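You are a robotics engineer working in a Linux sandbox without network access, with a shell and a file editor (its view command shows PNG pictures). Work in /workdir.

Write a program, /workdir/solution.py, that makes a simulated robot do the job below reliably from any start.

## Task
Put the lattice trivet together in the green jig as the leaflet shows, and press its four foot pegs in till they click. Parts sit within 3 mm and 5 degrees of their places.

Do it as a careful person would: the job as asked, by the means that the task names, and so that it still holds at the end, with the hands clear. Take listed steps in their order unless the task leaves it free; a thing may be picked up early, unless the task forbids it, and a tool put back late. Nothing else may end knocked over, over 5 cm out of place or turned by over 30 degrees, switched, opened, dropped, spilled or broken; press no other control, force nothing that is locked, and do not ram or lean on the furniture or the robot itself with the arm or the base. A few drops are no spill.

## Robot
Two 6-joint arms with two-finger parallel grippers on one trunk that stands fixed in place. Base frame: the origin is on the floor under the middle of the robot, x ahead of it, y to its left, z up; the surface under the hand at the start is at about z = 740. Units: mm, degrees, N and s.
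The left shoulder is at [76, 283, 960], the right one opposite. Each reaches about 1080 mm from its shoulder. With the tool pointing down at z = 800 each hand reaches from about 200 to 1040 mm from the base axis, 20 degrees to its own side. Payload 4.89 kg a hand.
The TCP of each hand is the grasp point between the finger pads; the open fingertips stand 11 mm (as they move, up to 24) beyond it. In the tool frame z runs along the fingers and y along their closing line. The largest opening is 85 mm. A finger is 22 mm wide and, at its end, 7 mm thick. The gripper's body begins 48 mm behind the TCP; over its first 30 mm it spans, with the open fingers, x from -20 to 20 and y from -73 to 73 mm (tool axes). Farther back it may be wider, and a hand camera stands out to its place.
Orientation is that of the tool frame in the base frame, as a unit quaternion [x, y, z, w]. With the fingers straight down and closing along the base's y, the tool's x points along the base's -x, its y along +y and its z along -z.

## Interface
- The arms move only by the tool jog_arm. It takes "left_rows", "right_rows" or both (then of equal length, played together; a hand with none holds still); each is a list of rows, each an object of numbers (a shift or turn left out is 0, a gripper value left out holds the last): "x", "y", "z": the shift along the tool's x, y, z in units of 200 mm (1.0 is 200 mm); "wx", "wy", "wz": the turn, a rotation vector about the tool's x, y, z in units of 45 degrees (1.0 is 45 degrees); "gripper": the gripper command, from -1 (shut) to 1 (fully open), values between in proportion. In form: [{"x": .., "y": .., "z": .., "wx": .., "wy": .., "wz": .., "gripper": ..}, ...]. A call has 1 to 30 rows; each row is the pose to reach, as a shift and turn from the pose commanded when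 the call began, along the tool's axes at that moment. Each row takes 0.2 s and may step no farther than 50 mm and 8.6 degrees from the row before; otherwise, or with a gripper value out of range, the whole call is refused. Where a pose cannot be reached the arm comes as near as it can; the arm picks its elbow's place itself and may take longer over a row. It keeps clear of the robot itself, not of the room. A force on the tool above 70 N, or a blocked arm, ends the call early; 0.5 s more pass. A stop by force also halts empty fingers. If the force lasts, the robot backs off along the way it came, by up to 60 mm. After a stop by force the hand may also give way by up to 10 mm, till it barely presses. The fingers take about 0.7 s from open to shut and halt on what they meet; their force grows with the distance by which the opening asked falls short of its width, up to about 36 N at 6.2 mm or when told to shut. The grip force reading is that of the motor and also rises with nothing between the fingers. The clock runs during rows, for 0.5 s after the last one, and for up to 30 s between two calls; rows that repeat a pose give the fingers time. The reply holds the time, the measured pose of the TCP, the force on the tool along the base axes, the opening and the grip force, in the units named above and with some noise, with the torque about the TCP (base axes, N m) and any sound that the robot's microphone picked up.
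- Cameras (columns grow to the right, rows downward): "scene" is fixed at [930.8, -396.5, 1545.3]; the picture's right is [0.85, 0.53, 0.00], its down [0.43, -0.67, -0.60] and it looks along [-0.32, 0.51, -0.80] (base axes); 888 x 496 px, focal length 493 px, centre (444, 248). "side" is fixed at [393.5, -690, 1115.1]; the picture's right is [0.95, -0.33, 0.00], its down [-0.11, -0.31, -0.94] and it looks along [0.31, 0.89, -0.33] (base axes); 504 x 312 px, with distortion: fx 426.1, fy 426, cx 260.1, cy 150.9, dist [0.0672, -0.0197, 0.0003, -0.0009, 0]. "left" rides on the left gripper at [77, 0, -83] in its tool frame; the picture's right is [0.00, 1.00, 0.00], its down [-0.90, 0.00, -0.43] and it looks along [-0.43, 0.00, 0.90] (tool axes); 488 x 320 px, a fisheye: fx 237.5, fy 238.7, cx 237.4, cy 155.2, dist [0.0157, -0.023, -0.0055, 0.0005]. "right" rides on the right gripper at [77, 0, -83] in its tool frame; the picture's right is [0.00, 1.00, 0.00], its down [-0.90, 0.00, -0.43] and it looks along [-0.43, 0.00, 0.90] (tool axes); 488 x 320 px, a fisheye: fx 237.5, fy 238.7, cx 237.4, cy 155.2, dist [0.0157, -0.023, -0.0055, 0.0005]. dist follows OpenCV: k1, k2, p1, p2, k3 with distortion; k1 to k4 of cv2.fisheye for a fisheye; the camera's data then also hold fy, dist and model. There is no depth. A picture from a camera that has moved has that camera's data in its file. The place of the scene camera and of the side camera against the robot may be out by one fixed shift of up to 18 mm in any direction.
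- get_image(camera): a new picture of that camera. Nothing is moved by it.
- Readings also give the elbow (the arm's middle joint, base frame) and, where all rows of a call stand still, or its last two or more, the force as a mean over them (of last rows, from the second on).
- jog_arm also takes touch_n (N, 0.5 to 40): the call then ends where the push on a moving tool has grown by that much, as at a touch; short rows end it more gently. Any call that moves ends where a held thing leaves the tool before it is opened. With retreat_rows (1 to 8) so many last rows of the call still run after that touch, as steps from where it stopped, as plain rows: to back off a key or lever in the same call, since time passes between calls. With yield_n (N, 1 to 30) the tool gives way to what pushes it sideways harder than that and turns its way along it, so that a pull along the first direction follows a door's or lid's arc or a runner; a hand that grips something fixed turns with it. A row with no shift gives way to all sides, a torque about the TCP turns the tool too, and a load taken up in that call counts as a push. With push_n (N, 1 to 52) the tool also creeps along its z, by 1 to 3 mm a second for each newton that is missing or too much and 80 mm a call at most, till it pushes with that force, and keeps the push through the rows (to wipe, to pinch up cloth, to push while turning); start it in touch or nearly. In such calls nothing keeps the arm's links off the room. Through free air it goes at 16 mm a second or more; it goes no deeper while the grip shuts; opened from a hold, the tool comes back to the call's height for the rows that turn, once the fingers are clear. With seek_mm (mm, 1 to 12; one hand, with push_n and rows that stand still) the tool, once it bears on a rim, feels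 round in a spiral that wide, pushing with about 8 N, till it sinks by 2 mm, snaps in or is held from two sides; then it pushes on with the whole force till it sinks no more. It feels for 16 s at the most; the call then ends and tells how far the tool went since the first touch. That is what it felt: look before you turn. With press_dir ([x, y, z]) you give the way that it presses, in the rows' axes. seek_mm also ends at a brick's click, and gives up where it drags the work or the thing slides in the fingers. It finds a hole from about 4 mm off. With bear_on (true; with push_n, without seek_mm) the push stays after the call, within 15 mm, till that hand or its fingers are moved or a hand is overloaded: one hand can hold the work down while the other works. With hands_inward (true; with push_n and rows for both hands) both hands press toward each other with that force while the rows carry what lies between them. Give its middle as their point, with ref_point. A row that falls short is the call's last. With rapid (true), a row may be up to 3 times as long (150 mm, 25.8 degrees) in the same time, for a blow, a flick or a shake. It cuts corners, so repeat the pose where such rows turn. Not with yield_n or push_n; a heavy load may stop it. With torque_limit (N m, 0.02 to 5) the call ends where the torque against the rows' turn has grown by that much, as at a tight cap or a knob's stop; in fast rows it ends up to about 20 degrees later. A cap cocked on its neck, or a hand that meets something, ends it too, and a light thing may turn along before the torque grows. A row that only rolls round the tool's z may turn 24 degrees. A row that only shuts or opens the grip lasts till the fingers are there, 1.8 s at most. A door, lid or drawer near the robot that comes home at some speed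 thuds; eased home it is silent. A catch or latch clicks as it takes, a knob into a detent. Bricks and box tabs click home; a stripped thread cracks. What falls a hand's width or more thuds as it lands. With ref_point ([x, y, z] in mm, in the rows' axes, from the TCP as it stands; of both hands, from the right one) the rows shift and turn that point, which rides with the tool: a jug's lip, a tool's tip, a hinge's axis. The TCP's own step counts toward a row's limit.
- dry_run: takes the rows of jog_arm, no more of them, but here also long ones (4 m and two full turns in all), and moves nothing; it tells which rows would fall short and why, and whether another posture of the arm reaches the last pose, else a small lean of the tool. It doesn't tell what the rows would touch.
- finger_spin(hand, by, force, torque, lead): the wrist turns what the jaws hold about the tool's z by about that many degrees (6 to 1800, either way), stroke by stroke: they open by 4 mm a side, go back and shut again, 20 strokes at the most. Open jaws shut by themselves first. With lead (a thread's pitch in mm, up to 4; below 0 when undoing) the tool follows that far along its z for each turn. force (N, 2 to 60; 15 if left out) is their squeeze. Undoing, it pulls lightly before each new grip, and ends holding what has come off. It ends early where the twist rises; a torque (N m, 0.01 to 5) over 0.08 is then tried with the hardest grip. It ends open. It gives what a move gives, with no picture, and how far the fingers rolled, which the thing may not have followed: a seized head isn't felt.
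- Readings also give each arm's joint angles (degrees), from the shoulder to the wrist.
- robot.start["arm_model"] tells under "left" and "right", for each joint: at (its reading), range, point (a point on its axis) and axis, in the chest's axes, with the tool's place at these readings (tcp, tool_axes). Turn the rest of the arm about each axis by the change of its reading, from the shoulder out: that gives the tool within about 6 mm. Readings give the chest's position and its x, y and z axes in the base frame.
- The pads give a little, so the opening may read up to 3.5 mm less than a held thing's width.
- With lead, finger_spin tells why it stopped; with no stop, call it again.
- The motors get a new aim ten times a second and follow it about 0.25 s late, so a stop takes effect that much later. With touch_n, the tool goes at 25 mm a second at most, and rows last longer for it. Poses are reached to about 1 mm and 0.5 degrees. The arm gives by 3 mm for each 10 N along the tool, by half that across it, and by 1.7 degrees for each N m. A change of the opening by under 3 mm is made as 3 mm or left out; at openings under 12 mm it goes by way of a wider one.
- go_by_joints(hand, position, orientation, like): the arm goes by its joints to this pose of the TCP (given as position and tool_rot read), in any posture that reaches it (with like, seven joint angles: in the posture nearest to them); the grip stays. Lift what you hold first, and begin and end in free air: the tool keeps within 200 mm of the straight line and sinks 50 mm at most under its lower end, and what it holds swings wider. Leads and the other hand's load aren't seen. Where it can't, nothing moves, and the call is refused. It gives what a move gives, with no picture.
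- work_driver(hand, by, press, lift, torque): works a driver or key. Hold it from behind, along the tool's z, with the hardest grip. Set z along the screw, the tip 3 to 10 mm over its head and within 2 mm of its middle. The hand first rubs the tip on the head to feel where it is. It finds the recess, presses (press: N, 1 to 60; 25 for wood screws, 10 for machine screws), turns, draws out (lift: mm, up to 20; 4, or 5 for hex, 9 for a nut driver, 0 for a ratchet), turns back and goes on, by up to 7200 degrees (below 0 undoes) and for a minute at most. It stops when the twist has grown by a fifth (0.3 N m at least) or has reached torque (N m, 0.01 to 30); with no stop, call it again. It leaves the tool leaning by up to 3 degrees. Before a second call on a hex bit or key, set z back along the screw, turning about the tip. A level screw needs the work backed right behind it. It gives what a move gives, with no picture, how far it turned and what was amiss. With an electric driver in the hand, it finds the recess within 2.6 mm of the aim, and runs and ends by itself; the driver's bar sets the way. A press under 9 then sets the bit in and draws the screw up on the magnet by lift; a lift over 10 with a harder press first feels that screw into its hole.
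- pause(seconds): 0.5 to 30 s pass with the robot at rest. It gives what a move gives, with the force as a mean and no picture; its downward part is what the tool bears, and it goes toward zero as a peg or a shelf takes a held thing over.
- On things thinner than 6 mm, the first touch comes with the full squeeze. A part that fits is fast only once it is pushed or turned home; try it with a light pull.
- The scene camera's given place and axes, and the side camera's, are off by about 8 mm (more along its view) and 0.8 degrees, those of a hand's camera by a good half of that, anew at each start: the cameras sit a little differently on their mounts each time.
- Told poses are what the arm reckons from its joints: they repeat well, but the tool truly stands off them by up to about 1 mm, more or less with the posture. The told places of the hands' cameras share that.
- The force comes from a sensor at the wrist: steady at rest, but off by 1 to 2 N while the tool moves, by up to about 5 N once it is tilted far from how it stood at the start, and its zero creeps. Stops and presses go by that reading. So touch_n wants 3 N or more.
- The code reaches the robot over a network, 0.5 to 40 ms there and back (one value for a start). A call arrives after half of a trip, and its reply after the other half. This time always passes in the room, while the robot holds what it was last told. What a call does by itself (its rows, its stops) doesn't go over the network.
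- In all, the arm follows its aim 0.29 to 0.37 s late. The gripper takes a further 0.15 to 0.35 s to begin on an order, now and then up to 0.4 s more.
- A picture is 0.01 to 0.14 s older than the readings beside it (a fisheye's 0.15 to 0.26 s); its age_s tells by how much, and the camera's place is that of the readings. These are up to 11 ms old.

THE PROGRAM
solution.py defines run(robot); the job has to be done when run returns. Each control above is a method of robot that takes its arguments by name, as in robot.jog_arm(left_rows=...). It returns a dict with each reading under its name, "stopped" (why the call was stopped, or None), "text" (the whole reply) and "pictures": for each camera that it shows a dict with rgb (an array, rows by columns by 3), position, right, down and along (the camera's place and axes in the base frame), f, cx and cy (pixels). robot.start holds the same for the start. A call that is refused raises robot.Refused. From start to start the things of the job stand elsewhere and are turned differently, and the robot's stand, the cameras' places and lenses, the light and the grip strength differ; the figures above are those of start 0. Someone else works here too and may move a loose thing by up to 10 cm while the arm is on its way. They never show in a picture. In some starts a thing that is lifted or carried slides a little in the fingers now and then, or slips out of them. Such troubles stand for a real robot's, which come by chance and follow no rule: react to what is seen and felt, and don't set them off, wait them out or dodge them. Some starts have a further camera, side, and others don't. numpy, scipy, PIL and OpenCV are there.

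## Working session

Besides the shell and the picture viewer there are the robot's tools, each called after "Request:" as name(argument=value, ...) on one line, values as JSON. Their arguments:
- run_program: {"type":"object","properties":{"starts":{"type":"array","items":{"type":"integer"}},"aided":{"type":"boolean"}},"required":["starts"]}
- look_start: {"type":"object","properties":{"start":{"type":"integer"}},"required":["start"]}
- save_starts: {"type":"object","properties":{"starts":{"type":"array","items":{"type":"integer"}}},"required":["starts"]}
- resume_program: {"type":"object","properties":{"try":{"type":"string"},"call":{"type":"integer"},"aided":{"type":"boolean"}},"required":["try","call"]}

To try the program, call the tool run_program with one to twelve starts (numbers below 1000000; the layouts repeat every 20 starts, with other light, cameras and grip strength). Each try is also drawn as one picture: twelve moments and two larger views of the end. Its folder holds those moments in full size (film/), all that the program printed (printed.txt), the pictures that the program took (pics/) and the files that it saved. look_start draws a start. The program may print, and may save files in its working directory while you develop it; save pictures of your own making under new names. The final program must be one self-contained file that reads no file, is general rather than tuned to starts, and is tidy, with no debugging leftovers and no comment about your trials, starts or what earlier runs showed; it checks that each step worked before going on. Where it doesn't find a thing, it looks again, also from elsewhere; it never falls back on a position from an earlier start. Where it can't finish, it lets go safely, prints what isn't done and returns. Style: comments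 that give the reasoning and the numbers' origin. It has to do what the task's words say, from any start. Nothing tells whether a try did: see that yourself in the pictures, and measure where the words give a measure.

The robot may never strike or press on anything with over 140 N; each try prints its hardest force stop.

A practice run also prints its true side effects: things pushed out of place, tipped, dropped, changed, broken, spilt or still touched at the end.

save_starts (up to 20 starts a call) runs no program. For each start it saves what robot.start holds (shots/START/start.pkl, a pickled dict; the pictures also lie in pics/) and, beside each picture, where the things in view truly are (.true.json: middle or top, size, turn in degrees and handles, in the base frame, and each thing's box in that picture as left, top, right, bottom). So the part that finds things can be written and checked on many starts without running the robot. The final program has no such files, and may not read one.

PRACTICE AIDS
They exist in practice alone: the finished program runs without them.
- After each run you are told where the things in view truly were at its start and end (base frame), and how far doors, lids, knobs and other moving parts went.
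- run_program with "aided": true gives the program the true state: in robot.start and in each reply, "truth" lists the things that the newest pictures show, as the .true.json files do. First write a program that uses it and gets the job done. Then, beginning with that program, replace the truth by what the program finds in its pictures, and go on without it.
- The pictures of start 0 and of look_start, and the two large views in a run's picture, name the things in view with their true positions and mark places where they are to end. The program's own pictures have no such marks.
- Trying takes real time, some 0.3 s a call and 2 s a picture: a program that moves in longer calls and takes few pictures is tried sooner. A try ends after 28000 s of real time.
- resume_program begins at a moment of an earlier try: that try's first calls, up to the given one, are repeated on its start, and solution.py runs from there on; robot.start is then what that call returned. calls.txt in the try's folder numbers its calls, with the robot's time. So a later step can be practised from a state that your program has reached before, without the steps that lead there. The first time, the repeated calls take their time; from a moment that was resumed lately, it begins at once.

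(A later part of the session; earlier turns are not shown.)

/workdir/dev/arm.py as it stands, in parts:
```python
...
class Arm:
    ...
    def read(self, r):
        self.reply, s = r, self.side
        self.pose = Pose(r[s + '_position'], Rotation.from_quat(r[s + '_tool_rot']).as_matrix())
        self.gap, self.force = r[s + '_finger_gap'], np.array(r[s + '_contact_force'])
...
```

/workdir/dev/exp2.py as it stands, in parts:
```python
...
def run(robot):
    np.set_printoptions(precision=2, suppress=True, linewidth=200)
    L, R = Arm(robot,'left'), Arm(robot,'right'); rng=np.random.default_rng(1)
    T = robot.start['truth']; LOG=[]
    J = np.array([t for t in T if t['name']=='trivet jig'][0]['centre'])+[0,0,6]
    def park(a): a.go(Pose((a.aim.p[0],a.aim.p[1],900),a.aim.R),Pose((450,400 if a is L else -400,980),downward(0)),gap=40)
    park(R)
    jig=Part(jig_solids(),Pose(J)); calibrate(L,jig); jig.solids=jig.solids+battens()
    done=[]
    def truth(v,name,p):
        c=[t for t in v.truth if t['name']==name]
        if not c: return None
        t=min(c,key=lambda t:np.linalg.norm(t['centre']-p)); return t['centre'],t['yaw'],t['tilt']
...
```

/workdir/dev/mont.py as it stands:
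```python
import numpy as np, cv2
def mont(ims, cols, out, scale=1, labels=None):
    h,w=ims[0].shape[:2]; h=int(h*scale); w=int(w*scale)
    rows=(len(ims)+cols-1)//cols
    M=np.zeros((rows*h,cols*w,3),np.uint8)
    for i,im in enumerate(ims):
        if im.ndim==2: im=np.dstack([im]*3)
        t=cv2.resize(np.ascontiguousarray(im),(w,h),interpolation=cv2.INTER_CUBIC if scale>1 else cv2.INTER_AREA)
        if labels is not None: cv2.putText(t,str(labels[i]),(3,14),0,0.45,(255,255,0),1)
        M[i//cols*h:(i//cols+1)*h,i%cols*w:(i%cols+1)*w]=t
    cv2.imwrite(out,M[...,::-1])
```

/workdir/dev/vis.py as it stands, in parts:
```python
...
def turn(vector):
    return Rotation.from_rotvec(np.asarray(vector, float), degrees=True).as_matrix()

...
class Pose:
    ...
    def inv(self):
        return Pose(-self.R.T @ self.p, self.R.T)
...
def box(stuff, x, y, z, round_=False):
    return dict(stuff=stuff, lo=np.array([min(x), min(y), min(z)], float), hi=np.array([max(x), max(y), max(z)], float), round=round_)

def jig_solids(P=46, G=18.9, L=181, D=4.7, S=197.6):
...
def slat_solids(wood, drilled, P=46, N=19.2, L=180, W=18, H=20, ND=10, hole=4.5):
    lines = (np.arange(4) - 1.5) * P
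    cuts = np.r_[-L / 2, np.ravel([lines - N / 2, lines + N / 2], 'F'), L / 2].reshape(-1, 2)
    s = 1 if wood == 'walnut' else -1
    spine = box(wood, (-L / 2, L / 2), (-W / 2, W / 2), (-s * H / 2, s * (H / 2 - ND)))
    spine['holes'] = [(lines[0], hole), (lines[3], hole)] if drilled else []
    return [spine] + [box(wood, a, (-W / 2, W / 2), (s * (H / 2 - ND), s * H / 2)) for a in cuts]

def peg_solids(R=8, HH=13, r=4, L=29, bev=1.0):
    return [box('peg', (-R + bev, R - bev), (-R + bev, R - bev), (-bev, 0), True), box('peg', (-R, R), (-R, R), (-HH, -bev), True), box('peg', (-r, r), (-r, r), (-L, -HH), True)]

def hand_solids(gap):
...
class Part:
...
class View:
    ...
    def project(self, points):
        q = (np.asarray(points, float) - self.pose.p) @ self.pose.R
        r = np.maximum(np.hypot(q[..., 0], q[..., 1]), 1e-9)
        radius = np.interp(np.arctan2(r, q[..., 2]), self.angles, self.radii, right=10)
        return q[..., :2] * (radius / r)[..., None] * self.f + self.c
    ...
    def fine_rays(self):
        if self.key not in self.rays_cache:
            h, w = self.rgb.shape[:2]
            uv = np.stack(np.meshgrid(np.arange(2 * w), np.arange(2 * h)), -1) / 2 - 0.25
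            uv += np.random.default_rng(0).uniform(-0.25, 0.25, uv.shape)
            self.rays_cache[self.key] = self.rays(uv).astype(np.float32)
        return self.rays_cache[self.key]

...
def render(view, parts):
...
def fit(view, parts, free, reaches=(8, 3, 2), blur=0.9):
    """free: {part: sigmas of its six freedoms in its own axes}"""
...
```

```bash
cd /workdir; for s in 22 23 24 26; do echo "######## $s"; grep -E "^(==|MOVED|CARRY|grip|calib|[0-9] touch|   after)" runs/007_start$s/printed.txt | awk '/foot peg/{exit} {print}' | cut -c1-135 | sed 's/stopped in row.*/STOP/' ; done | head -190
```

```text
######## 22
calib left [  3.79   4.11   3.32   0.12  -0.08   0.05 651.62  69.72 771.7    0.07] rms 0.16198172562183333
== drilled walnut slat (-7, 245, -3)
grip 18.0 41.9 [-0.   -0.34 22.4 ]
0 touch dz -0.06 [ 0.29  0.03 -0.06] STOP
   after [-0.32  0.4   0.23  0.1   0.23  0.05] 0.60 ([584.0, 70.0, 777.0], -90.0, 0)
== drilled walnut slat (49, 245, -3)
grip 18.0 41.3 [ 0.16  0.14 22.08]
0 touch dz -1.60 [ 0.78 -0.2  -1.6 ] None
   after [-0.22  0.25 -0.96 -0.32 -0.43 -0.03] 0.55 ([722.0, 71.0, 777.0], -90.0, 0)
== plain walnut slat (-63, 245, -3)
grip 18.0 42.0 [ 0.58  0.26 22.53]
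0 touch dz -0.49 [ 0.52  0.21 -0.49] STOP
   after [-0.56  0.13  0.44 -0.67  0.21  0.01] 0.58 ([630.0, 70.0, 777.0], -90.0, 0)
== plain walnut slat (105, 245, -3)
grip 18.0 41.7 [ 0.04 -0.06 21.85]
0 touch dz -0.27 [ 0.68 -0.18 -0.27] STOP
   after [ 0.63  0.49 -1.31 -0.23 -0.4   0.17] 0.49 ([676.0, 70.0, 777.0], -90.0, 0)
calib right [  1.14  -1.73  -4.46  -1.11  -1.75   0.22 650.84  72.32 773.39  -0.52] rms 2.1324693452013124
== plain maple slat (-7, -245, -3)
grip 18.0 41.6 [-0.82  0.22 22.53]
0 touch dz 8.91 [-0.02  0.06  8.91] STOP
1 touch dz 9.57 [-0.05 -0.14  9.57] STOP
2 touch dz 9.41 [-0.01  0.19  9.41] STOP
3 touch dz 9.17 [-0.03 -0.2   9.17] STOP
4 touch dz 9.04 [-0.23  0.52  9.04] STOP
   after [ 0.81  2.21  3.05  0.1   0.82 -0.07] 0.72 ([654.0, 99.0, 783.0], 180.0, 44)
== plain maple slat (105, -245, -3)
grip 18.0 41.7 [ 0.22  0.31 21.5 ]
0 touch dz 19.90 [ 0.16  0.34 19.9 ] STOP
1 touch dz 12.27 [-0.21  0.3  12.27] STOP
2 touch dz 12.84 [-0.67  0.47 12.84] STOP
3 touch dz 20.79 [-0.15  0.08 20.79] STOP
4 touch dz 20.47 [-0.27  0.35 20.47] STOP
   after [0.34 2.12 3.57 0.11 0.83 0.01] 0.73 ([654.0, 53.0, 783.0], -180.0, 42)
== drilled maple slat (-63, -245, -3)
grip 18.0 42.0 [ 0.02  0.97 22.49]
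0 touch dz 9.45 [-0.33  0.4   9.45] STOP
1 touch dz 6.17 [ 0.04 -1.03  6.17] STOP
2 touch dz -0.74 [ 0.16  0.5  -0.74] STOP
   after [ 0.83  0.07 -0.78  0.11 -0.31 -0.16] 1.00 ([654.0, 140.0, 777.0], 180.0, 0)
== drilled maple slat (49, -245, -3)
grip 18.0 41.3 [-0.01  0.14 21.87]
0 touch dz 16.20 [ 1.07  0.1  16.2 ] STOP
1 touch dz 10.04 [ 0.44 -0.1  10.04] STOP
2 touch dz 10.31 [-0.17 -0.02 10.31] STOP
3 touch dz 10.55 [ 0.25  0.21 10.55] STOP
4 touch dz 11.46 [ 0.05  0.2  11.46] STOP
   after [ 0.75  1.63  4.31 -0.01  1.79  0.01] 0.71 ([654.0, 6.0, 782.0], 180.0, 38)
######## 23
calib left [ -0.81   3.93  -0.44  -0.15  -0.35  -0.29 703.05  19.63 772.34   0.12] rms 0.13110272716411073
== drilled walnut slat (-7, 245, -3)
grip 17.9 23.7 [ 0.24 -0.7  21.86]
0 touch dz -1.08 [ 0.04  0.06 -1.08] None
   after [-0.38  0.3  -0.46  0.52 -0.27  0.22] 0.73 ([634.0, 21.0, 777.0], -90.0, 0)
== drilled walnut slat (49, 245, -3)
grip 17.9 23.9 [-0.23 -0.37 21.85]
0 touch dz -0.67 [-0.04  0.04 -0.67] None
   after [-0.08  0.05 -0.7  -0.08 -0.41  0.21] 0.67 ([772.0, 21.0, 777.0], -90.0, 0)
== plain walnut slat (-63, 245, -3)
grip 17.9 23.5 [-0.21 -0.12 21.17]
0 touch dz -0.41 [-0.13  0.16 -0.41] STOP
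   after [-0.64  0.37  0.42  0.24 -0.15  0.13] 0.73 ([681.0, 21.0, 777.0], -90.0, 0)
== plain walnut slat (105, 245, -3)
grip 17.9 23.6 [ 0.15 -0.42 21.7 ]
0 touch dz -0.97 [ 0.01  0.1  -0.97] STOP
   after [-0.12  0.36 -0.95 -0.27 -0.66  0.15] 0.67 ([727.0, 21.0, 777.0], -90.0, 0)
calib right [ -2.23   6.35 -11.78  -0.05   0.12  -0.19 704.27  19.53 780.75   0.31] rms 0.41765127002898833
== plain maple slat (-7, -245, -3)
grip 17.9 23.7 [ 0.33 -0.15 21.89]
0 touch dz 1.75 [-0.16 -0.19  1.75] STOP
1 touch dz -2.60 [-0.1  -0.25 -2.6 ] None
   after [-0.1  -0.13 -0.57  0.02 -0.85 -0.12] 1.00 ([703.0, 43.0, 777.0], 180.0, 0)
== plain maple slat (105, -245, -3)
grip 0.0 14.4 [ 0.48  0.76 28.65]
0 touch dz -2.74 [ 0.05 -0.12 -2.74] None
   after [ 2.    0.48 -3.65  0.03 -1.18 -0.17] 0.29 ([703.0, 43.0, 777.0], 180.0, 0)
== drilled maple slat (-63, -245, -3)
grip 17.9 24.0 [ 0.27  0.35 21.97]
0 touch dz -0.83 [-0.13 -0.07 -0.83] STOP
   after [ 0.21 -0.17 -0.62  0.1  -0.59 -0.06] 1.00 ([703.0, 90.0, 777.0], -180.0, 0)
== drilled maple slat (49, -245, -3)
grip 17.9 23.7 [ 0.12  0.39 21.33]
0 touch dz 0.31 [ 0.64 -0.16  0.31] STOP
   after [ 0.28  0.07 -0.52  0.2  -0.38  0.05] 1.00 ([703.0, -48.0, 777.0], -180.0, 0)
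######## 24
calib left [  1.81  -3.14   1.53   0.12   0.58   0.82 602.32  19.04 772.16  -0.  ] rms 0.20069749763141995
== drilled walnut slat (-7, 245, -3)
grip 17.9 28.0 [-0.3  -0.05 21.94]
0 touch dz -0.56 [-0.2  -0.36 -0.56] STOP
   after [-0.36 -0.1  -0.37 -0.28  0.24 -0.03] 0.66 ([534.0, 20.0, 777.0], -90.0, 0)
== drilled walnut slat (49, 245, -3)
grip 17.9 27.7 [ 0.33 -0.35 21.25]
CARRY STOP
0 touch dz 16.26 [ 3.41  0.8  16.26] STOP
1 touch dz 16.42 [ 5.59 -0.44 16.42] STOP
2 touch dz 15.16 [ 6.32  0.64 15.16] STOP
3 touch dz 14.71 [ 7.83  2.39 14.71] STOP
4 touch dz 13.72 [ 8.94  5.06 13.72] STOP
   after [ 0.77  0.59 -0.97  0.13 -1.72 -0.21] 0.42 ([656.0, 52.0, 782.0], -87.0, 0)
== plain walnut slat (-63, 245, -3)
grip 17.9 27.6 [-1.47 -3.55 21.22]
0 touch dz 4.47 [1.38 0.81 4.47] STOP
1 touch dz 4.54 [0.82 0.14 4.54] STOP
2 touch dz 1.72 [-0.13  0.14  1.72] STOP
   after [-1.15  0.36  1.35 -0.13  1.    0.  ] 0.62 ([580.0, 20.0, 777.0], -90.0, 0)
== plain walnut slat (105, 245, -3)
grip 17.9 27.9 [-0.07  0.05 22.61]
0 touch dz 0.10 [ 0.48 -0.02  0.1 ] STOP
   after [-0.67  0.15  0.81 -0.16  0.84  0.03] 0.64 ([627.0, 20.0, 777.0], -90.0, 0)
calib right [  1.61  -1.48  -0.65  -0.06   0.15   0.23 601.74  18.86 770.6    0.1 ] rms 0.3395538677000553
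== plain maple slat (-7, -245, -3)
grip 17.9 28.0 [ 0.22  0.08 21.84]
0 touch dz 19.72 [-0.27 -0.29 19.72] STOP
1 touch dz 19.67 [ 0.13 -0.21 19.67] STOP
2 touch dz 20.58 [ 0.12  0.19 20.58] STOP
3 touch dz 20.94 [ 0.17  0.07 20.94] STOP
4 touch dz 21.11 [ 0.02  0.51 21.11] STOP
   after [-0.51 -0.29  5.28  0.09 -2.05  0.23] 0.69 ([601.0, 43.0, 794.0], -180.0, 10)
== plain maple slat (105, -245, -3)
grip 17.9 27.5 [ 0.03  0.16 22.96]
0 touch dz 19.29 [ 0.17 -0.21 19.29] STOP
1 touch dz 19.06 [ 0.3  -0.23 19.06] STOP
2 touch dz 17.72 [-0.64 -0.03 17.72] STOP
3 touch dz 18.06 [-0.49  0.26 18.06] STOP
4 touch dz 18.68 [-0.13  0.6  18.68] STOP
   after [-1.35  0.06  5.78 -0.01 -4.02 -0.05] 0.81 ([602.0, -3.0, 793.0], -180.0, 9)
== drilled maple slat (-63, -245, -3)
grip 17.9 27.4 [ 0.28 -0.39 21.64]
CARRY STOP
0 touch dz 29.59 [-2.5   4.06 29.59] STOP
1 touch dz 27.01 [-3.8   6.64 27.01] STOP
2 touch dz 26.71 [-4.19  6.85 26.71] STOP
3 touch dz 26.92 [-3.84  6.94 26.92] STOP
4 touch dz 27.56 [-4.26  6.81 27.56] STOP
   after [-3.19 -1.56 -1.05  0.1  -0.47 -0.26] 0.11 ([595.0, 82.0, 799.0], -177.0, 178)
== drilled maple slat (49, -245, -3)
MOVED ([664.0, -164.0, 769.0], -93.0, 0) [ 652. -225.  769.]
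grip 17.9 27.7 [ 1.6  -1.18 21.73]
0 touch dz -3.25 [-0.42  0.99 -3.25] None
   after [-0.95  0.9  -6.52 -0.1  -1.77  0.04] 0.93 ([604.0, -50.0, 769.0], -180.0, 0)
######## 26
calib left [ -2.16   4.17  -4.23  -0.2    0.26   0.5  653.68  20.23 772.33   0.04] rms 0.15173103634951982
== drilled walnut slat (-7, 245, -3)
grip 17.9 40.7 [-0.45 -0.48 22.08]
0 touch dz 1.85 [-0.2  -0.23  1.85] STOP
   after [-0.26  0.21  0.14  0.73 -0.21 -0.02] 0.77 ([585.0, 20.0, 777.0], -90.0, 0)
== drilled walnut slat (49, 245, -3)
grip 17.9 40.5 [ 0.21 -0.37 22.27]
0 touch dz -1.07 [-0.31 -0.06 -1.07] None
   after [-0.42 -0.06 -0.08  0.09 -0.1   0.13] 0.66 ([722.0, 20.0, 777.0], -90.0, 0)
== plain walnut slat (-63, 245, -3)
grip 17.9 40.7 [ 0.19  0.22 21.47]
0 touch dz -1.34 [-0.32 -0.07 -1.34] None
   after [-0.57  0.21 -0.01  0.29 -0.17  0.05] 0.75 ([631.0, 21.0, 777.0], -90.0, 0)
== plain walnut slat (105, 245, -3)
grip 17.9 41.0 [-0.11  0.44 21.49]
0 touch dz -1.32 [-0.46 -0.13 -1.32] STOP
   after [-0.68  0.42  0.24  0.12  0.17 -0.05] 0.70 ([677.0, 21.0, 777.0], -90.0, 0)
calib right [ -4.02   6.72  -5.12  -0.1    0.38  -0.29 655.13  20.48 779.65   0.36] rms 0.4348534327932997
== plain maple slat (-7, -245, -3)
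grip 17.9 40.8 [ 0.16  0.14 22.51]
0 touch dz 12.94 [ 0.31  0.38 12.94] STOP
1 touch dz -1.29 [ 0.22 -0.01 -1.29] None
   after [ 0.57  0.17  0.79  0.02 -0.84  0.01] 1.00 ([654.0, 44.0, 777.0], -180.0, 0)
== plain maple slat (105, -245, -3)
grip 17.9 41.1 [ 0.03  0.57 22.01]
CARRY STOP
0 touch dz 3.85 [  3.98 -16.93   3.85] STOP
1 touch dz -2.64 [ 1.64 -8.58 -2.64] None
   after [ 1.77  0.24 -4.42 -0.07 -2.44  0.1 ] 0.49 ([654.0, 44.0, 777.0], -180.0, 0)
== drilled maple slat (-63, -245, -3)
grip 17.9 41.1 [-5.59  5.14 22.32]
CARRY STOP
0 touch dz 17.08 [-0.29 -1.48 17.08] STOP
1 touch dz 18.01 [-0.51 -0.44 18.01] STOP
2 touch dz 19.01 [-0.08 -0.78 19.01] STOP
3 touch dz 20.36 [ 0.39 -0.72 20.36] STOP
4 touch dz 21.71 [ 0.2  -0.33 21.71] STOP
   after [ 0.02 -1.42 -0.3   0.04 -0.07  0.14] 0.03 ([648.0, 91.0, 790.0], -180.0, 46)
== drilled maple slat (49, -245, -3)
grip 17.9 40.7 [-0.14  0.83 22.81]
0 touch dz -0.61 [ 0.63 -0.51 -0.61] STOP
   after [ 0.31 -0.17 -0.37 -0.06 -1.22  0.09] 1.00 ([654.0, -48.0, 777.0], -180.0, 0)
```

View /workdir/runs/007_start24/film.png

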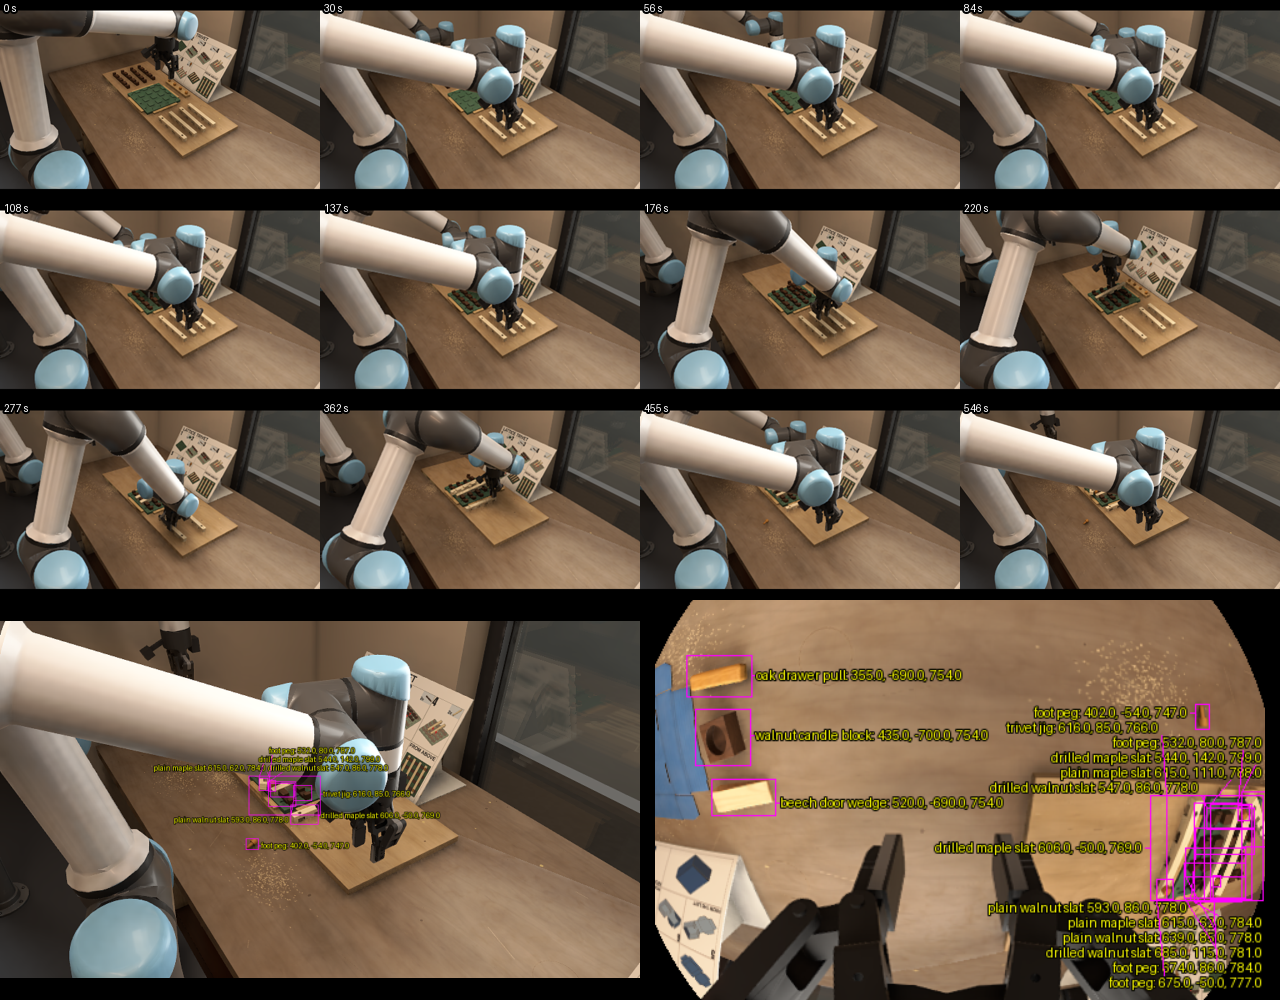

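```bash
cd /workdir; grep -h -A2 "^CARRY" runs/007_start2[46]/printed.txt | cut -c1-330; head -c 600 runs/007_start24/calls.txt; echo; ls runs/007_start24/pics | grep png | tr '\n' ' '
```

```text
CARRY stopped in row 9 (left hand): the held thing left the tool; the commanded pose is now the measured one 0.0
    hover rel [-0.62  0.25 16.54] [ 0.1   2.91 -0.85] held [ 0.94 -1.95 21.75] [0.13 2.92 0.62] sup 0.91 0.25 bl -0.18 ([670.0, 54.0, 783.0], -91.0, 8) 0.0
0 touch dz 16.26 [ 3.41  0.8  16.26] stopped in row 5 (left hand): the force on the tool changed by as much
--
CARRY stopped in row 13 (right hand): the held thing left the tool; the commanded pose is now the measured one 0.0
    hover rel [-2.02  4.11 29.49] [ 0.01 -0.    0.88] held [ 0.86  0.2  21.16] [  -1.76    0.43 -179.95] sup 0.03 0.04 bl 0.00 ([596.0, 75.0, 802.0], -176.0, 139) 0.0
         [-0.06 -0.08] [0.06 0.88] [0.15 0.31] [0.11 0.95]
--
CARRY stopped in row 10 (right hand): the held thing left the tool; the commanded pose is now the measured one 0.0
    hover rel [ 23.16 -46.9   23.04] [-0.03  0.   18.75] held [-1.18  0.19 22.14] [  0.08   0.15 179.98] sup 0.89 0.06 bl -0.01 ([710.0, -122.0, 769.0], -162.0, 0) 0.0
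         [0.08 0.72] [-0.63  0.22] [-0.1   0.16] [-0.   -0.25]
--
CARRY stopped in row 13 (right hand): the held thing left the tool; the commanded pose is now the measured one 0.0
    hover rel [-3.82 -3.56 21.97] [-0.   -0.    0.29] held [-2.88  4.33 23.04] [   3.14   -0.15 -178.44] sup 0.83 0.22 bl -0.03 ([648.0, 90.0, 791.0], -180.0, 50) 0.0
         [-0.74 -0.3 ] [-0.65  0.59] [-0.13  0.68] [-0.62 -0.08]
1 3.3 s jog_arm
2 6.6 s jog_arm
3 6.6 s get_image
4 10.7 s jog_arm
5 10.7 s get_image
6 16.5 s jog_arm
7 16.6 s get_image
8 20.3 s jog_arm
9 20.3 s get_image
10 22.9 s jog_arm
11 22.9 s get_image
12 27.3 s jog_arm
13 27.3 s get_image
14 29.8 s jog_arm
15 31.3 s jog_arm
16 33.2 s jog_arm
17 35.6 s jog_arm
18 37.7 s jog_arm
19 37.7 s get_image
20 40.6 s jog_arm
21 41.9 s jog_arm
22 41.9 s get_image
23 43.6 s jog_arm
24 44.9 s jog_arm
25 46.8 s jog_arm
26 46.8 s get_image
27 50.2 s jog_arm
28 50.2 s get_image
29 52.8 s jog_arm
30 54.3 s jog_arm
31 56.2 s jog_arm
32 58.6 s jog_arm
33 60.6 s jog_ar
000_left.png 000_right.png 000_scene.png 000_side.png 004_left.png 006_left.png 009_left.png 011_left.png 014_left.png 016_left.png 024_left.png 028_left.png 032_left.png 035_left.png 042_left.png 046_left.png 048_left.png 052_left.png 054_left.png 058_left.png 060_left.png 064_left.png 066_left.png 070_left.png 075_left.png 077_left.png 085_left.png 089_left.png 091_left.png 095_left.png 097_left.png 101_left.png 105_left.png 108_left.png 115_left.png 118_left.png 123_left.png 127_right.png 129_right.png 132_right.png 134_right.png 136_right.png 139_right.png 146_right.png 149_right.png 151_right.png 155_right.png 157_right.png 160_right.png 162_right.png 166_right.png 168_right.png 171_right.png 176_right.png 178_right.png 185_right.png 188_right.png 190_right.png 193_right.png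 196_right.png 199_right.png 201_right.png 204_right.png 206_right.png 210_right.png 214_right.png 216_right.png 223_right.png 226_right.png 228_right.png 232_right.png 234_right.png 237_right.png 239_right.png 242_right.png 244_right.png 248_right.png 252_right.png 254_right.png 256_right.png 263_right.png 266_right.png 270_right.png 273_right.png 275_right.png 281_right.png 285_right.png 294_right.png 296_right.png 299_right.png 305_right.png 308_right.png 318_right.png 321_left.png 323_left.png 330_left.png 333_left.png 335_left.png 338_left.png 340_left.png 344_left.png 346_left.png 349_left.png 351_left.png 354_left.png 364_left.png 366_left.png 368_left.png 374_left.png 378_left.png 380_left.png 383_left.png 385_left.png 388_left.png 390_left.png 393_left.png 395_left.png 398_left.png 408_left.png 
```

```bash
cd /workdir; python3 - <<'E'
import sys; sys.path.insert(0,'dev')
from mont import mont
import cv2, glob
n=['24/pics/042_left','24/pics/216_right','24/pics/223_right','24/pics/252_right','24/pics/254_right','24/pics/256_right','24/pics/263_right','24/pics/275_right','24/pics/321_left']
mont([cv2.imread(f'runs/007_start{k}.png')[...,::-1] for k in n],3,'/tmp/a.png',0.9,n)
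E
awk '/drilled maple slat \(-63/,/foot peg/' runs/007_start24/printed.txt | grep -E "rel|found|after" | sed 's/\[[^]]*\] \[[^]]*\] held//' | cut -c1-140
```

```text
found [ 538.8  -225.3   768.37   -0.15   -0.15  -87.86] 0.96 ([540.0, -225.0, 769.0], -88.0, 0)
    hover rel  [ 0.86  0.2  21.16] [  -1.76    0.43 -179.95] sup 0.03 0.04 bl 0.00 ([596.0, 75.0, 802.0], -176.0, 139) 0.0
    end rel  [ 1.4  -0.57 20.43] [  5.08  -0.36 179.73] sup 0.04 0.07 bl 0.04 ([596.0, 75.0, 802.0], -177.0, 141) 0.0
    hover rel  [ 2.   -1.5  19.87] [  8.3   -0.28 179.19] sup 0.09 0.08 bl -0.01 ([596.0, 75.0, 801.0], -179.0, 156) 0.0
    end rel  [ 1.61 -2.32 20.02] [  7.53  -0.2  179.  ] sup 0.05 0.08 bl -0.02 ([595.0, 75.0, 801.0], -179.0, 159) 0.0
    hover rel  [ 1.44 -2.2  19.91] [  8.05  -0.21 179.01] sup 0.09 0.09 bl 0.05 ([595.0, 75.0, 801.0], -180.0, 160) 0.0
    end rel  [ 1.46 -2.66 19.76] [  8.34  -0.17 178.89] sup 0.09 0.10 bl -0.02 ([595.0, 75.0, 801.0], -179.0, 161) 0.0
    hover rel  [ 1.58 -2.85 19.84] [  7.5   -0.14 178.91] sup 0.09 0.07 bl 0.00 ([595.0, 75.0, 801.0], -179.0, 161) 0.0
    end rel  [ 2.02 -3.07 19.49] [  8.78  -0.13 178.76] sup 0.12 0.09 bl 0.02 ([595.0, 75.0, 801.0], -179.0, 161) 0.0
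    hover rel  [ 2.24 -3.35 19.12] [  9.84  -0.12 178.67] sup 0.14 0.06 bl 0.07 ([595.0, 75.0, 801.0], -179.0, 161) 0.0
    end rel  [ 1.9  -3.42 19.28] [  9.03  -0.1  178.72] sup 0.09 0.08 bl 0.03 ([595.0, 75.0, 801.0], -179.0, 160) 0.0
   after [-3.19 -1.56 -1.05  0.1  -0.47 -0.26] 0.11 ([595.0, 82.0, 799.0], -177.0, 178)
found [ 662.46 -164.    768.38   -0.16   -0.15  -92.75] 0.94 ([664.0, -164.0, 769.0], -93.0, 0)
    hover rel  [ 2.1  -0.53 20.66] [   0.59   -0.23 -179.73] sup 0.12 0.91 bl -0.11 ([603.0, -50.0, 800.0], 179.0, 0) 17.9
    end rel  [ 1.45 -0.46 20.54] [   1.16   -0.24 -179.79] sup 0.35 1.00 bl 0.01 ([604.0, -50.0, 771.0], -180.0, 0) 17.9
   after [-0.95  0.9  -6.52 -0.1  -1.77  0.04] 0.93 ([604.0, -50.0, 769.0], -180.0, 0)
```

View /tmp/a.png

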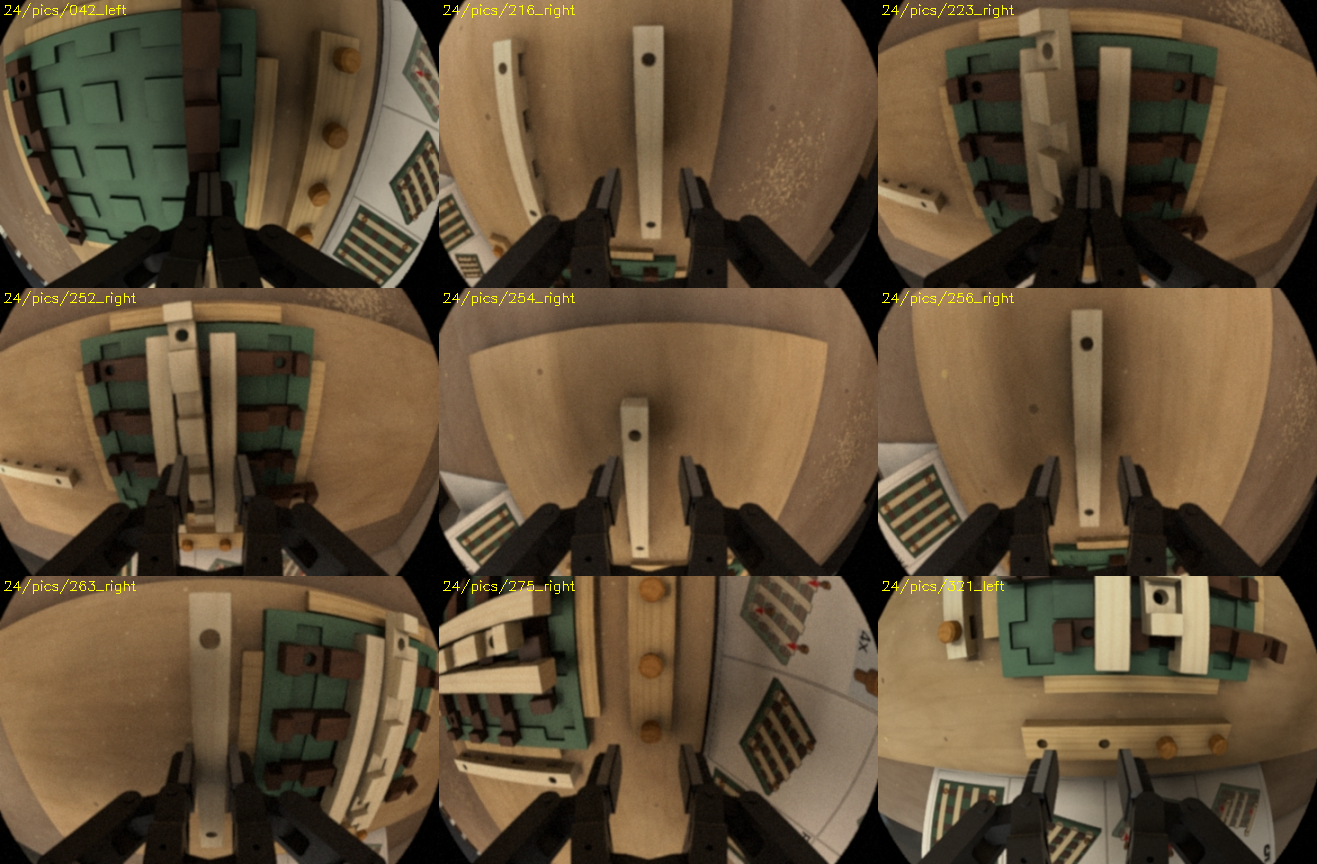

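```bash
cd /workdir
python3 - <<'E'
import sys; sys.path.insert(0,'dev')
from mont import mont
import cv2, glob
ims=[];lab=[]
for s in range(20):
    ims.append(cv2.imread(f'shots/{s}/pics/000_left.png')[...,::-1]); lab.append(s)
mont(ims,5,'/tmp/a.png',0.72,lab)
import pickle
d=pickle.load(open('shots/0/start.pkl','rb'))
import json
print(json.dumps(d['arm_model']['left'],default=lambda o:o.tolist())[:1500])
E
```

```text
{"at": [-6.65, -5.68, 0.0, 111.71, 105.9, 90.07, -6.61], "range": [[-170.0, 170.0], [-95.0, 112.0], [0.0, 0.0], [2.0, 164.0], [-66.0, 273.0], [-170.0, 170.0], [-175.0, 175.0]], "point": [[60.0, 420.0, 0.0], [76.0, 282.9, 0.0], [76.0, 282.9, 0.0], [19.0, 408.2, 422.9], [393.3, 451.8, 314.7], [408.0, 325.7, 314.7], [507.1, 337.3, 214.4]], "axis": [[0.0, 0.0, -1.0], [-0.1158, 0.9933, 0.0], [0.0, 0.0, 0.0], [-0.1158, 0.9933, 0.0], [0.1158, -0.9933, 0.0], [0.9933, 0.1158, -0.0022], [0.0024, -0.001, 1.0]], "slides": [false, false, false, false, false, false, false], "tcp": [506.7, 337.5, 72.4], "tool_axes": [[-1.0, -0.0007, 0.0024], [-0.0007, 1.0, 0.001], [-0.0024, 0.001, -1.0]]}
```

View /tmp/a.png

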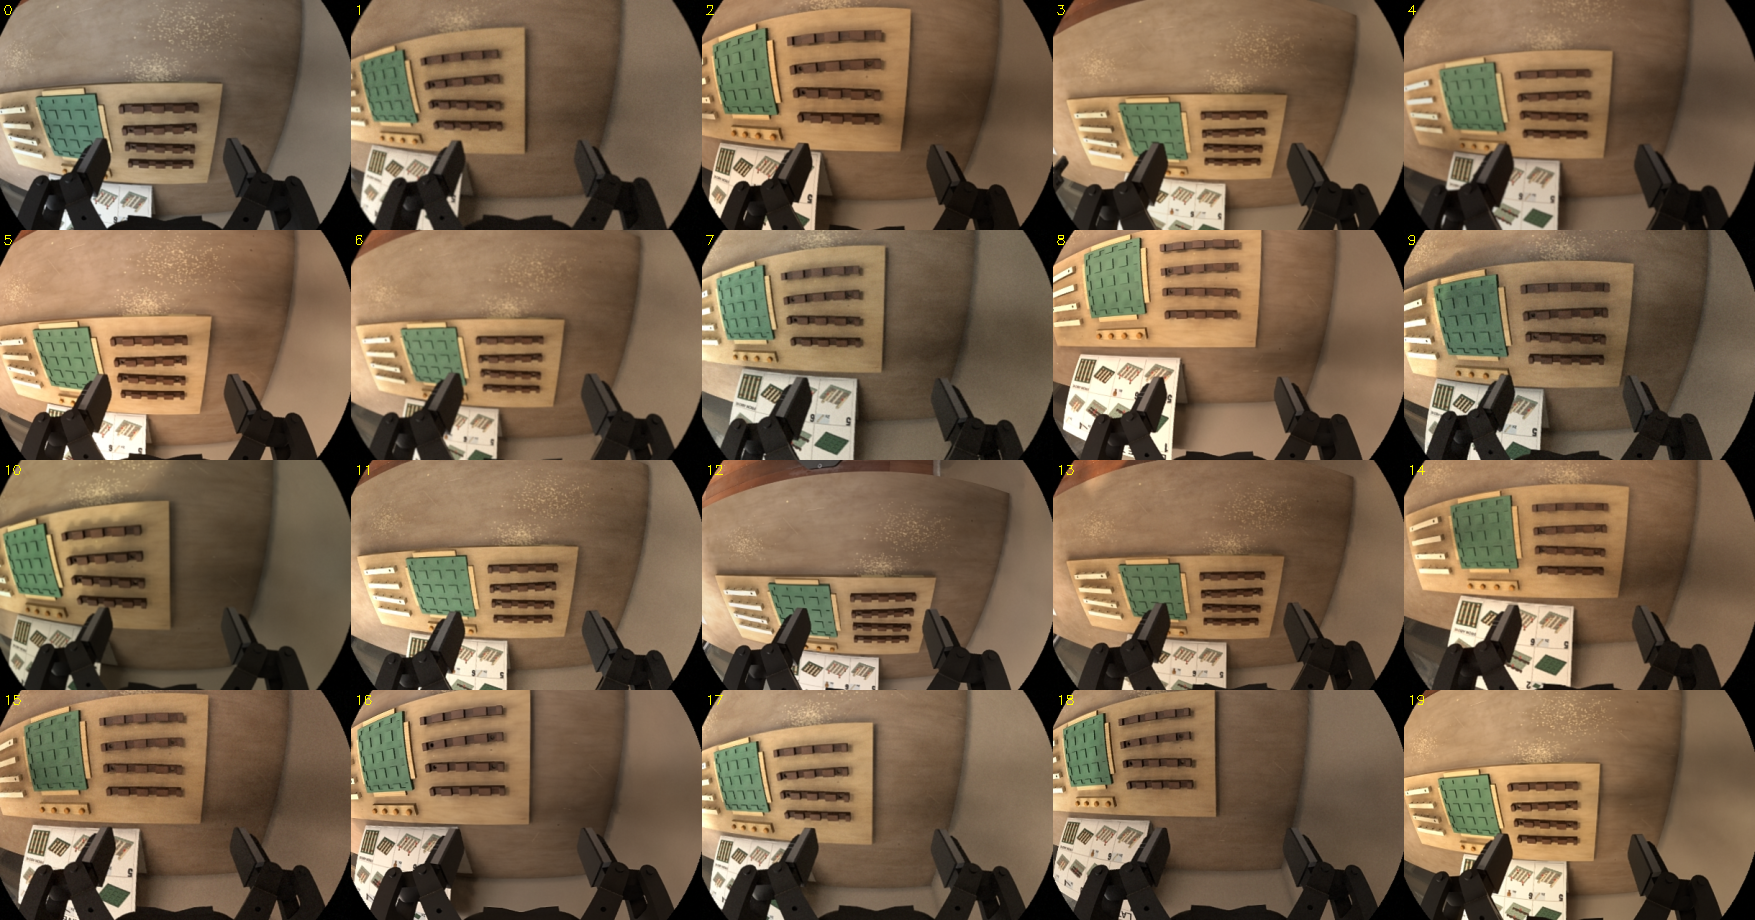

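```bash
cd /workdir; python3 -c "
import json
t=json.load(open('shots/0/pics/000_left.true.json'))
print(type(t)); print(json.dumps(t)[:900])"; cat > dev/t5.py <<'E'
import sys,pickle,json; sys.path.insert(0,'dev')
from vis import *
import matplotlib; matplotlib.use('Agg'); import matplotlib.pyplot as plt
E
python3 dev/t5.py
```

```text
<class 'dict'>
{"time_s": 0.0, "things": [{"name": "drilled walnut slat", "centre": [646.0, 315.0, 769.0], "size": [180.0, 18.0, 20.0], "yaw": -88.0, "tilt": 0, "foot_top_z": [759.0, 779.0], "box": [169, 171, 274, 189]}, {"name": "drilled maple slat", "centre": [702.0, -175.0, 769.0], "size": [180.0, 18.0, 20.0], "yaw": -92.0, "tilt": 0, "foot_top_z": [759.0, 779.0], "box": [10, 184, 57, 203]}, {"name": "plain walnut slat", "centre": [590.0, 315.0, 769.0], "size": [180.0, 18.0, 20.0], "yaw": -89.0, "tilt": 0, "foot_top_z": [759.0, 779.0], "box": [164, 142, 277, 159]}, {"name": "plain maple slat", "centre": [758.0, -175.0, 769.0], "size": [180.0, 18.0, 20.0], "yaw": -91.0, "tilt": 0, "foot_top_z": [759.0, 779.0], "box": [17, 202, 65, 221]}, {"name": "plain walnut slat", "centre": [758.0, 315.0, 769.0], "size": [180.0, 18.0, 20.0], "yaw": -91.0, "tilt": 0, "foot_top_z": [759.0, 779.0], "box": [177, 220, Traceback (most recent call last):
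  File "/workdir/dev/t5.py", line 3, in <module>
    import matplotlib; matplotlib.use('Agg'); import matplotlib.pyplot as plt
    ^^^^^^^^^^^^^^^^^
ModuleNotFoundError: No module named 'matplotlib'
```

```bash
cd /workdir; cat > dev/t5.py <<'E'
import sys,pickle,json; sys.path.insert(0,'dev')
from vis import *
np.set_printoptions(precision=2,suppress=True,linewidth=200)
P=np.full((700,1400,3),255,np.uint8)
col=dict(walnut=(120,0,0),maple=(0,0,255),peg=(255,128,0),board=(0,0,0),jig=(0,160,0),table=(255,0,255),pine=(0,200,200))
for s in range(20):
  d=pickle.load(open(f'shots/{s}/start.pkl','rb'))
  T={}
  for cam in d['pictures']:
    for t in json.load(open(f'shots/{s}/pics/000_{cam}.true.json'))['things']: T[(t['name'],tuple(t['centre']))]=t
  T=list(T.values())
  for cam in ('left','right'):
    v=View(d['pictures'][cam])
    tool=Pose(d[cam+'_position'],Rotation.from_quat(d[cam+'_tool_rot']).as_matrix())
    J=np.array([t for t in T if t['name']=='trivet jig'][0]['centre'])+[0,0,6]
    jig=Part(jig_solids(),Pose(J)); parts=[jig]; names=['jig']
    for t in T:
        if 'slat' in t['name']: parts.append(Part(slat_solids(t['name'].split()[1],False),Pose(t['centre'],turn([0,0,t['yaw']])))); names.append(t['name'].split()[1])
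        if 'peg' in t['name']: parts.append(Part(peg_solids(),Pose(np.array(t['centre'])+[0,0,14]))); names.append('peg')
    parts+=[Part([box('board',(-118,202),(-390,390),(-32,-13))],Pose(J)),Part([box('board',(-260,-118),(-390,390),(-42,-32))],Pose(J)),
       Part([box('pine',(143,167),(-95,95),(-13,1))]+[box('pine',*q,(-13,-5)) for k in (-1,1) for q in (((k*100,k*112),(-70,70)),((-70,70),(k*100,k*112)))],Pose(J))]; names+=['board','table','pine']
    v.hand=Part(hand_solids(85),tool)
    j0=jig.pose; fit(v,parts,{jig:[8,8,3,.3,.3,1]},(6,3,2))
    if jig.support<.3: print(s,cam,'skip'); continue
    v.pose=j0@jig.pose.inv()@v.pose; jig.pose=j0
    _,_,own=render(v,parts+[v.hand]); own=own[::2,::2]
    rgb=cv2.GaussianBlur(v.rgb,None,.7)+1
    ok=cv2.resize(v.fine_rays()[...,2],None,fx=.5,fy=.5)>np.cos(np.radians(52))
    ok&=cv2.dilate((own==62).astype(np.uint8),np.ones((15,15)))==0
    px={}
    for n in col:
        m=np.isin(own,[i for i,k in enumerate(names) if k==n]).astype(np.uint8)
        m=cv2.erode(m,np.ones((5,5) if n in('board','table') else (3,3)))>0
        px[n]=np.log(rgb[m&ok])
    if len(px['board'])<50: continue
    b=np.median(px['board'],0); out=''
    for n,q in px.items():
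        if len(q)<8: continue
        q=q-b; f=np.c_[q[:,0]-q[:,1],q[:,2]-q[:,1],q[:,1]]
        if s<20 and cam=='left' and n in('walnut','peg','jig','table'): out+=f' {n} {np.median(f,0)}'
        for a in f[np.random.randint(len(f),size=60)]:
            cv2.circle(P,(int(350+a[0]*450),int(350-a[1]*450)),1,col[n],-1)
            cv2.circle(P,(int(1150+a[2]*200),int(350-a[1]*450)),1,col[n],-1)
    if cam=='left' and s%3==0: print(s,np.exp(b).round(),out)
for i,n in enumerate(col): cv2.putText(P,n,(10,20+20*i),0,.6,col[n],2)
for k in np.arange(-.6,.7,.2):
    cv2.putText(P,'%.1f'%k,(int(340+k*450),690),0,.4,(0,0,0)); cv2.putText(P,'%.1f'%k,(690,int(354-k*450)),0,.4,(0,0,0))
for k in np.arange(-2,1.1,.5): cv2.putText(P,'%.1f'%k,(int(1140+k*200),690),0,.4,(0,0,0))
cv2.imwrite('/tmp/a.png',P[...,::-1])
E
python3 dev/t5.py
```

```text
0 [162. 140. 108.]  walnut [ 0.16 -0.   -0.98] jig [-0.45  0.09 -0.06] table [-0.03  0.11 -0.05]
3 [178. 137.  90.]  walnut [ 0.18 -0.05 -1.03] peg [ 0.17 -0.35 -0.26] jig [-0.46  0.09 -0.1 ] table [-0.03  0.12 -0.04]
6 [181. 141.  95.]  walnut [ 0.17 -0.02 -0.99] jig [-0.44  0.1  -0.03] table [-0.03  0.11 -0.05]
9 [150. 121.  87.]  walnut [ 0.11  0.03 -0.9 ] peg [ 0.18 -0.43 -0.37] jig [-0.47  0.08 -0.07] table [-0.03  0.11 -0.08]
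12 [170. 136.  97.]  walnut [ 0.19 -0.05 -1.1 ] peg [ 0.17 -0.36 -0.24] jig [-0.46  0.08 -0.1 ] table [-0.01  0.1  -0.15]
15 [171. 132.  89.]  walnut [ 0.11  0.07 -0.76] peg [ 0.18 -0.38 -0.25] jig [-0.45  0.08 -0.14] table [-0.03  0.14 -0.04]
18 [157. 122.  84.]  walnut [ 0.08  0.1  -0.75] peg [ 0.19 -0.49 -0.38] jig [-0.5   0.07  0.04] table [-0.05  0.13 -0.02]
```

View /tmp/a.png

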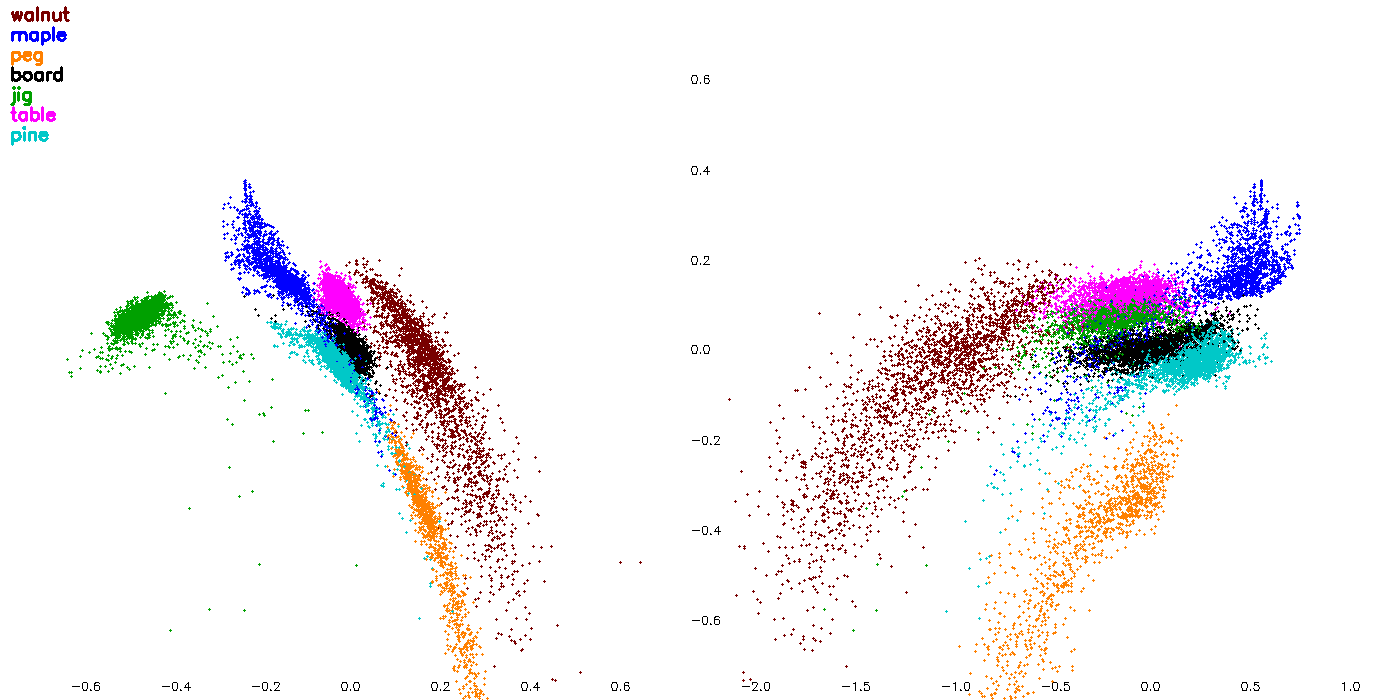

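```bash
cd /workdir; cat > dev/t6.py <<'E'
import sys,pickle,json; sys.path.insert(0,'dev')
from vis import *
from mont import mont
ims=[];lab=[]
for s in range(20):
  d=pickle.load(open(f'shots/{s}/start.pkl','rb'))
  for cam in ('scene','side'):
    if cam not in d['pictures']: continue
    v=View(d['pictures'][cam])
    for h in ('left','right'):
        tool=Pose(d[h+'_position'],Rotation.from_quat(d[h+'_tool_rot']).as_matrix())
        c=tool((20,0,-70)); ray=c-v.pose.p; dist=np.linalg.norm(ray); ray/=dist
        side=abs(ray@tool.R[:,1])
        # plane tool y=0
        X,Z=np.meshgrid(np.arange(-120,160,.7),np.arange(-230,50,.7))
        uv=v.project(tool(np.dstack([X,0*X,Z])))
        H,W=v.rgb.shape[:2]
        inside=((uv>0)&(uv<(W,H))).all(-1).mean()
        if inside>.8 and side>.72:
            im=cv2.remap(v.rgb,uv[...,0].astype('f4'),uv[...,1].astype('f4'),cv2.INTER_CUBIC); im=(255*(im.clip(0,255)/255)**.55).astype('u1')
            for x in range(-100,160,50):
                for z in range(-200,50,50): cv2.circle(im,(int((x+120)/.7),int((z+230)/.7)),2,(255,0,0) if x or z else (0,255,0),-1)
            ims.append((side*v.f[0]/dist,im,f'{s} {cam} {h} {side:.2f}'))
ims.sort(key=lambda t:-t[0]); print(len(ims))
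mont([i[1] for i in ims[:8]],4,'/tmp/a.png',1,[i[2] for i in ims[:8]])
E
python3 dev/t6.py
```

```text
25
```

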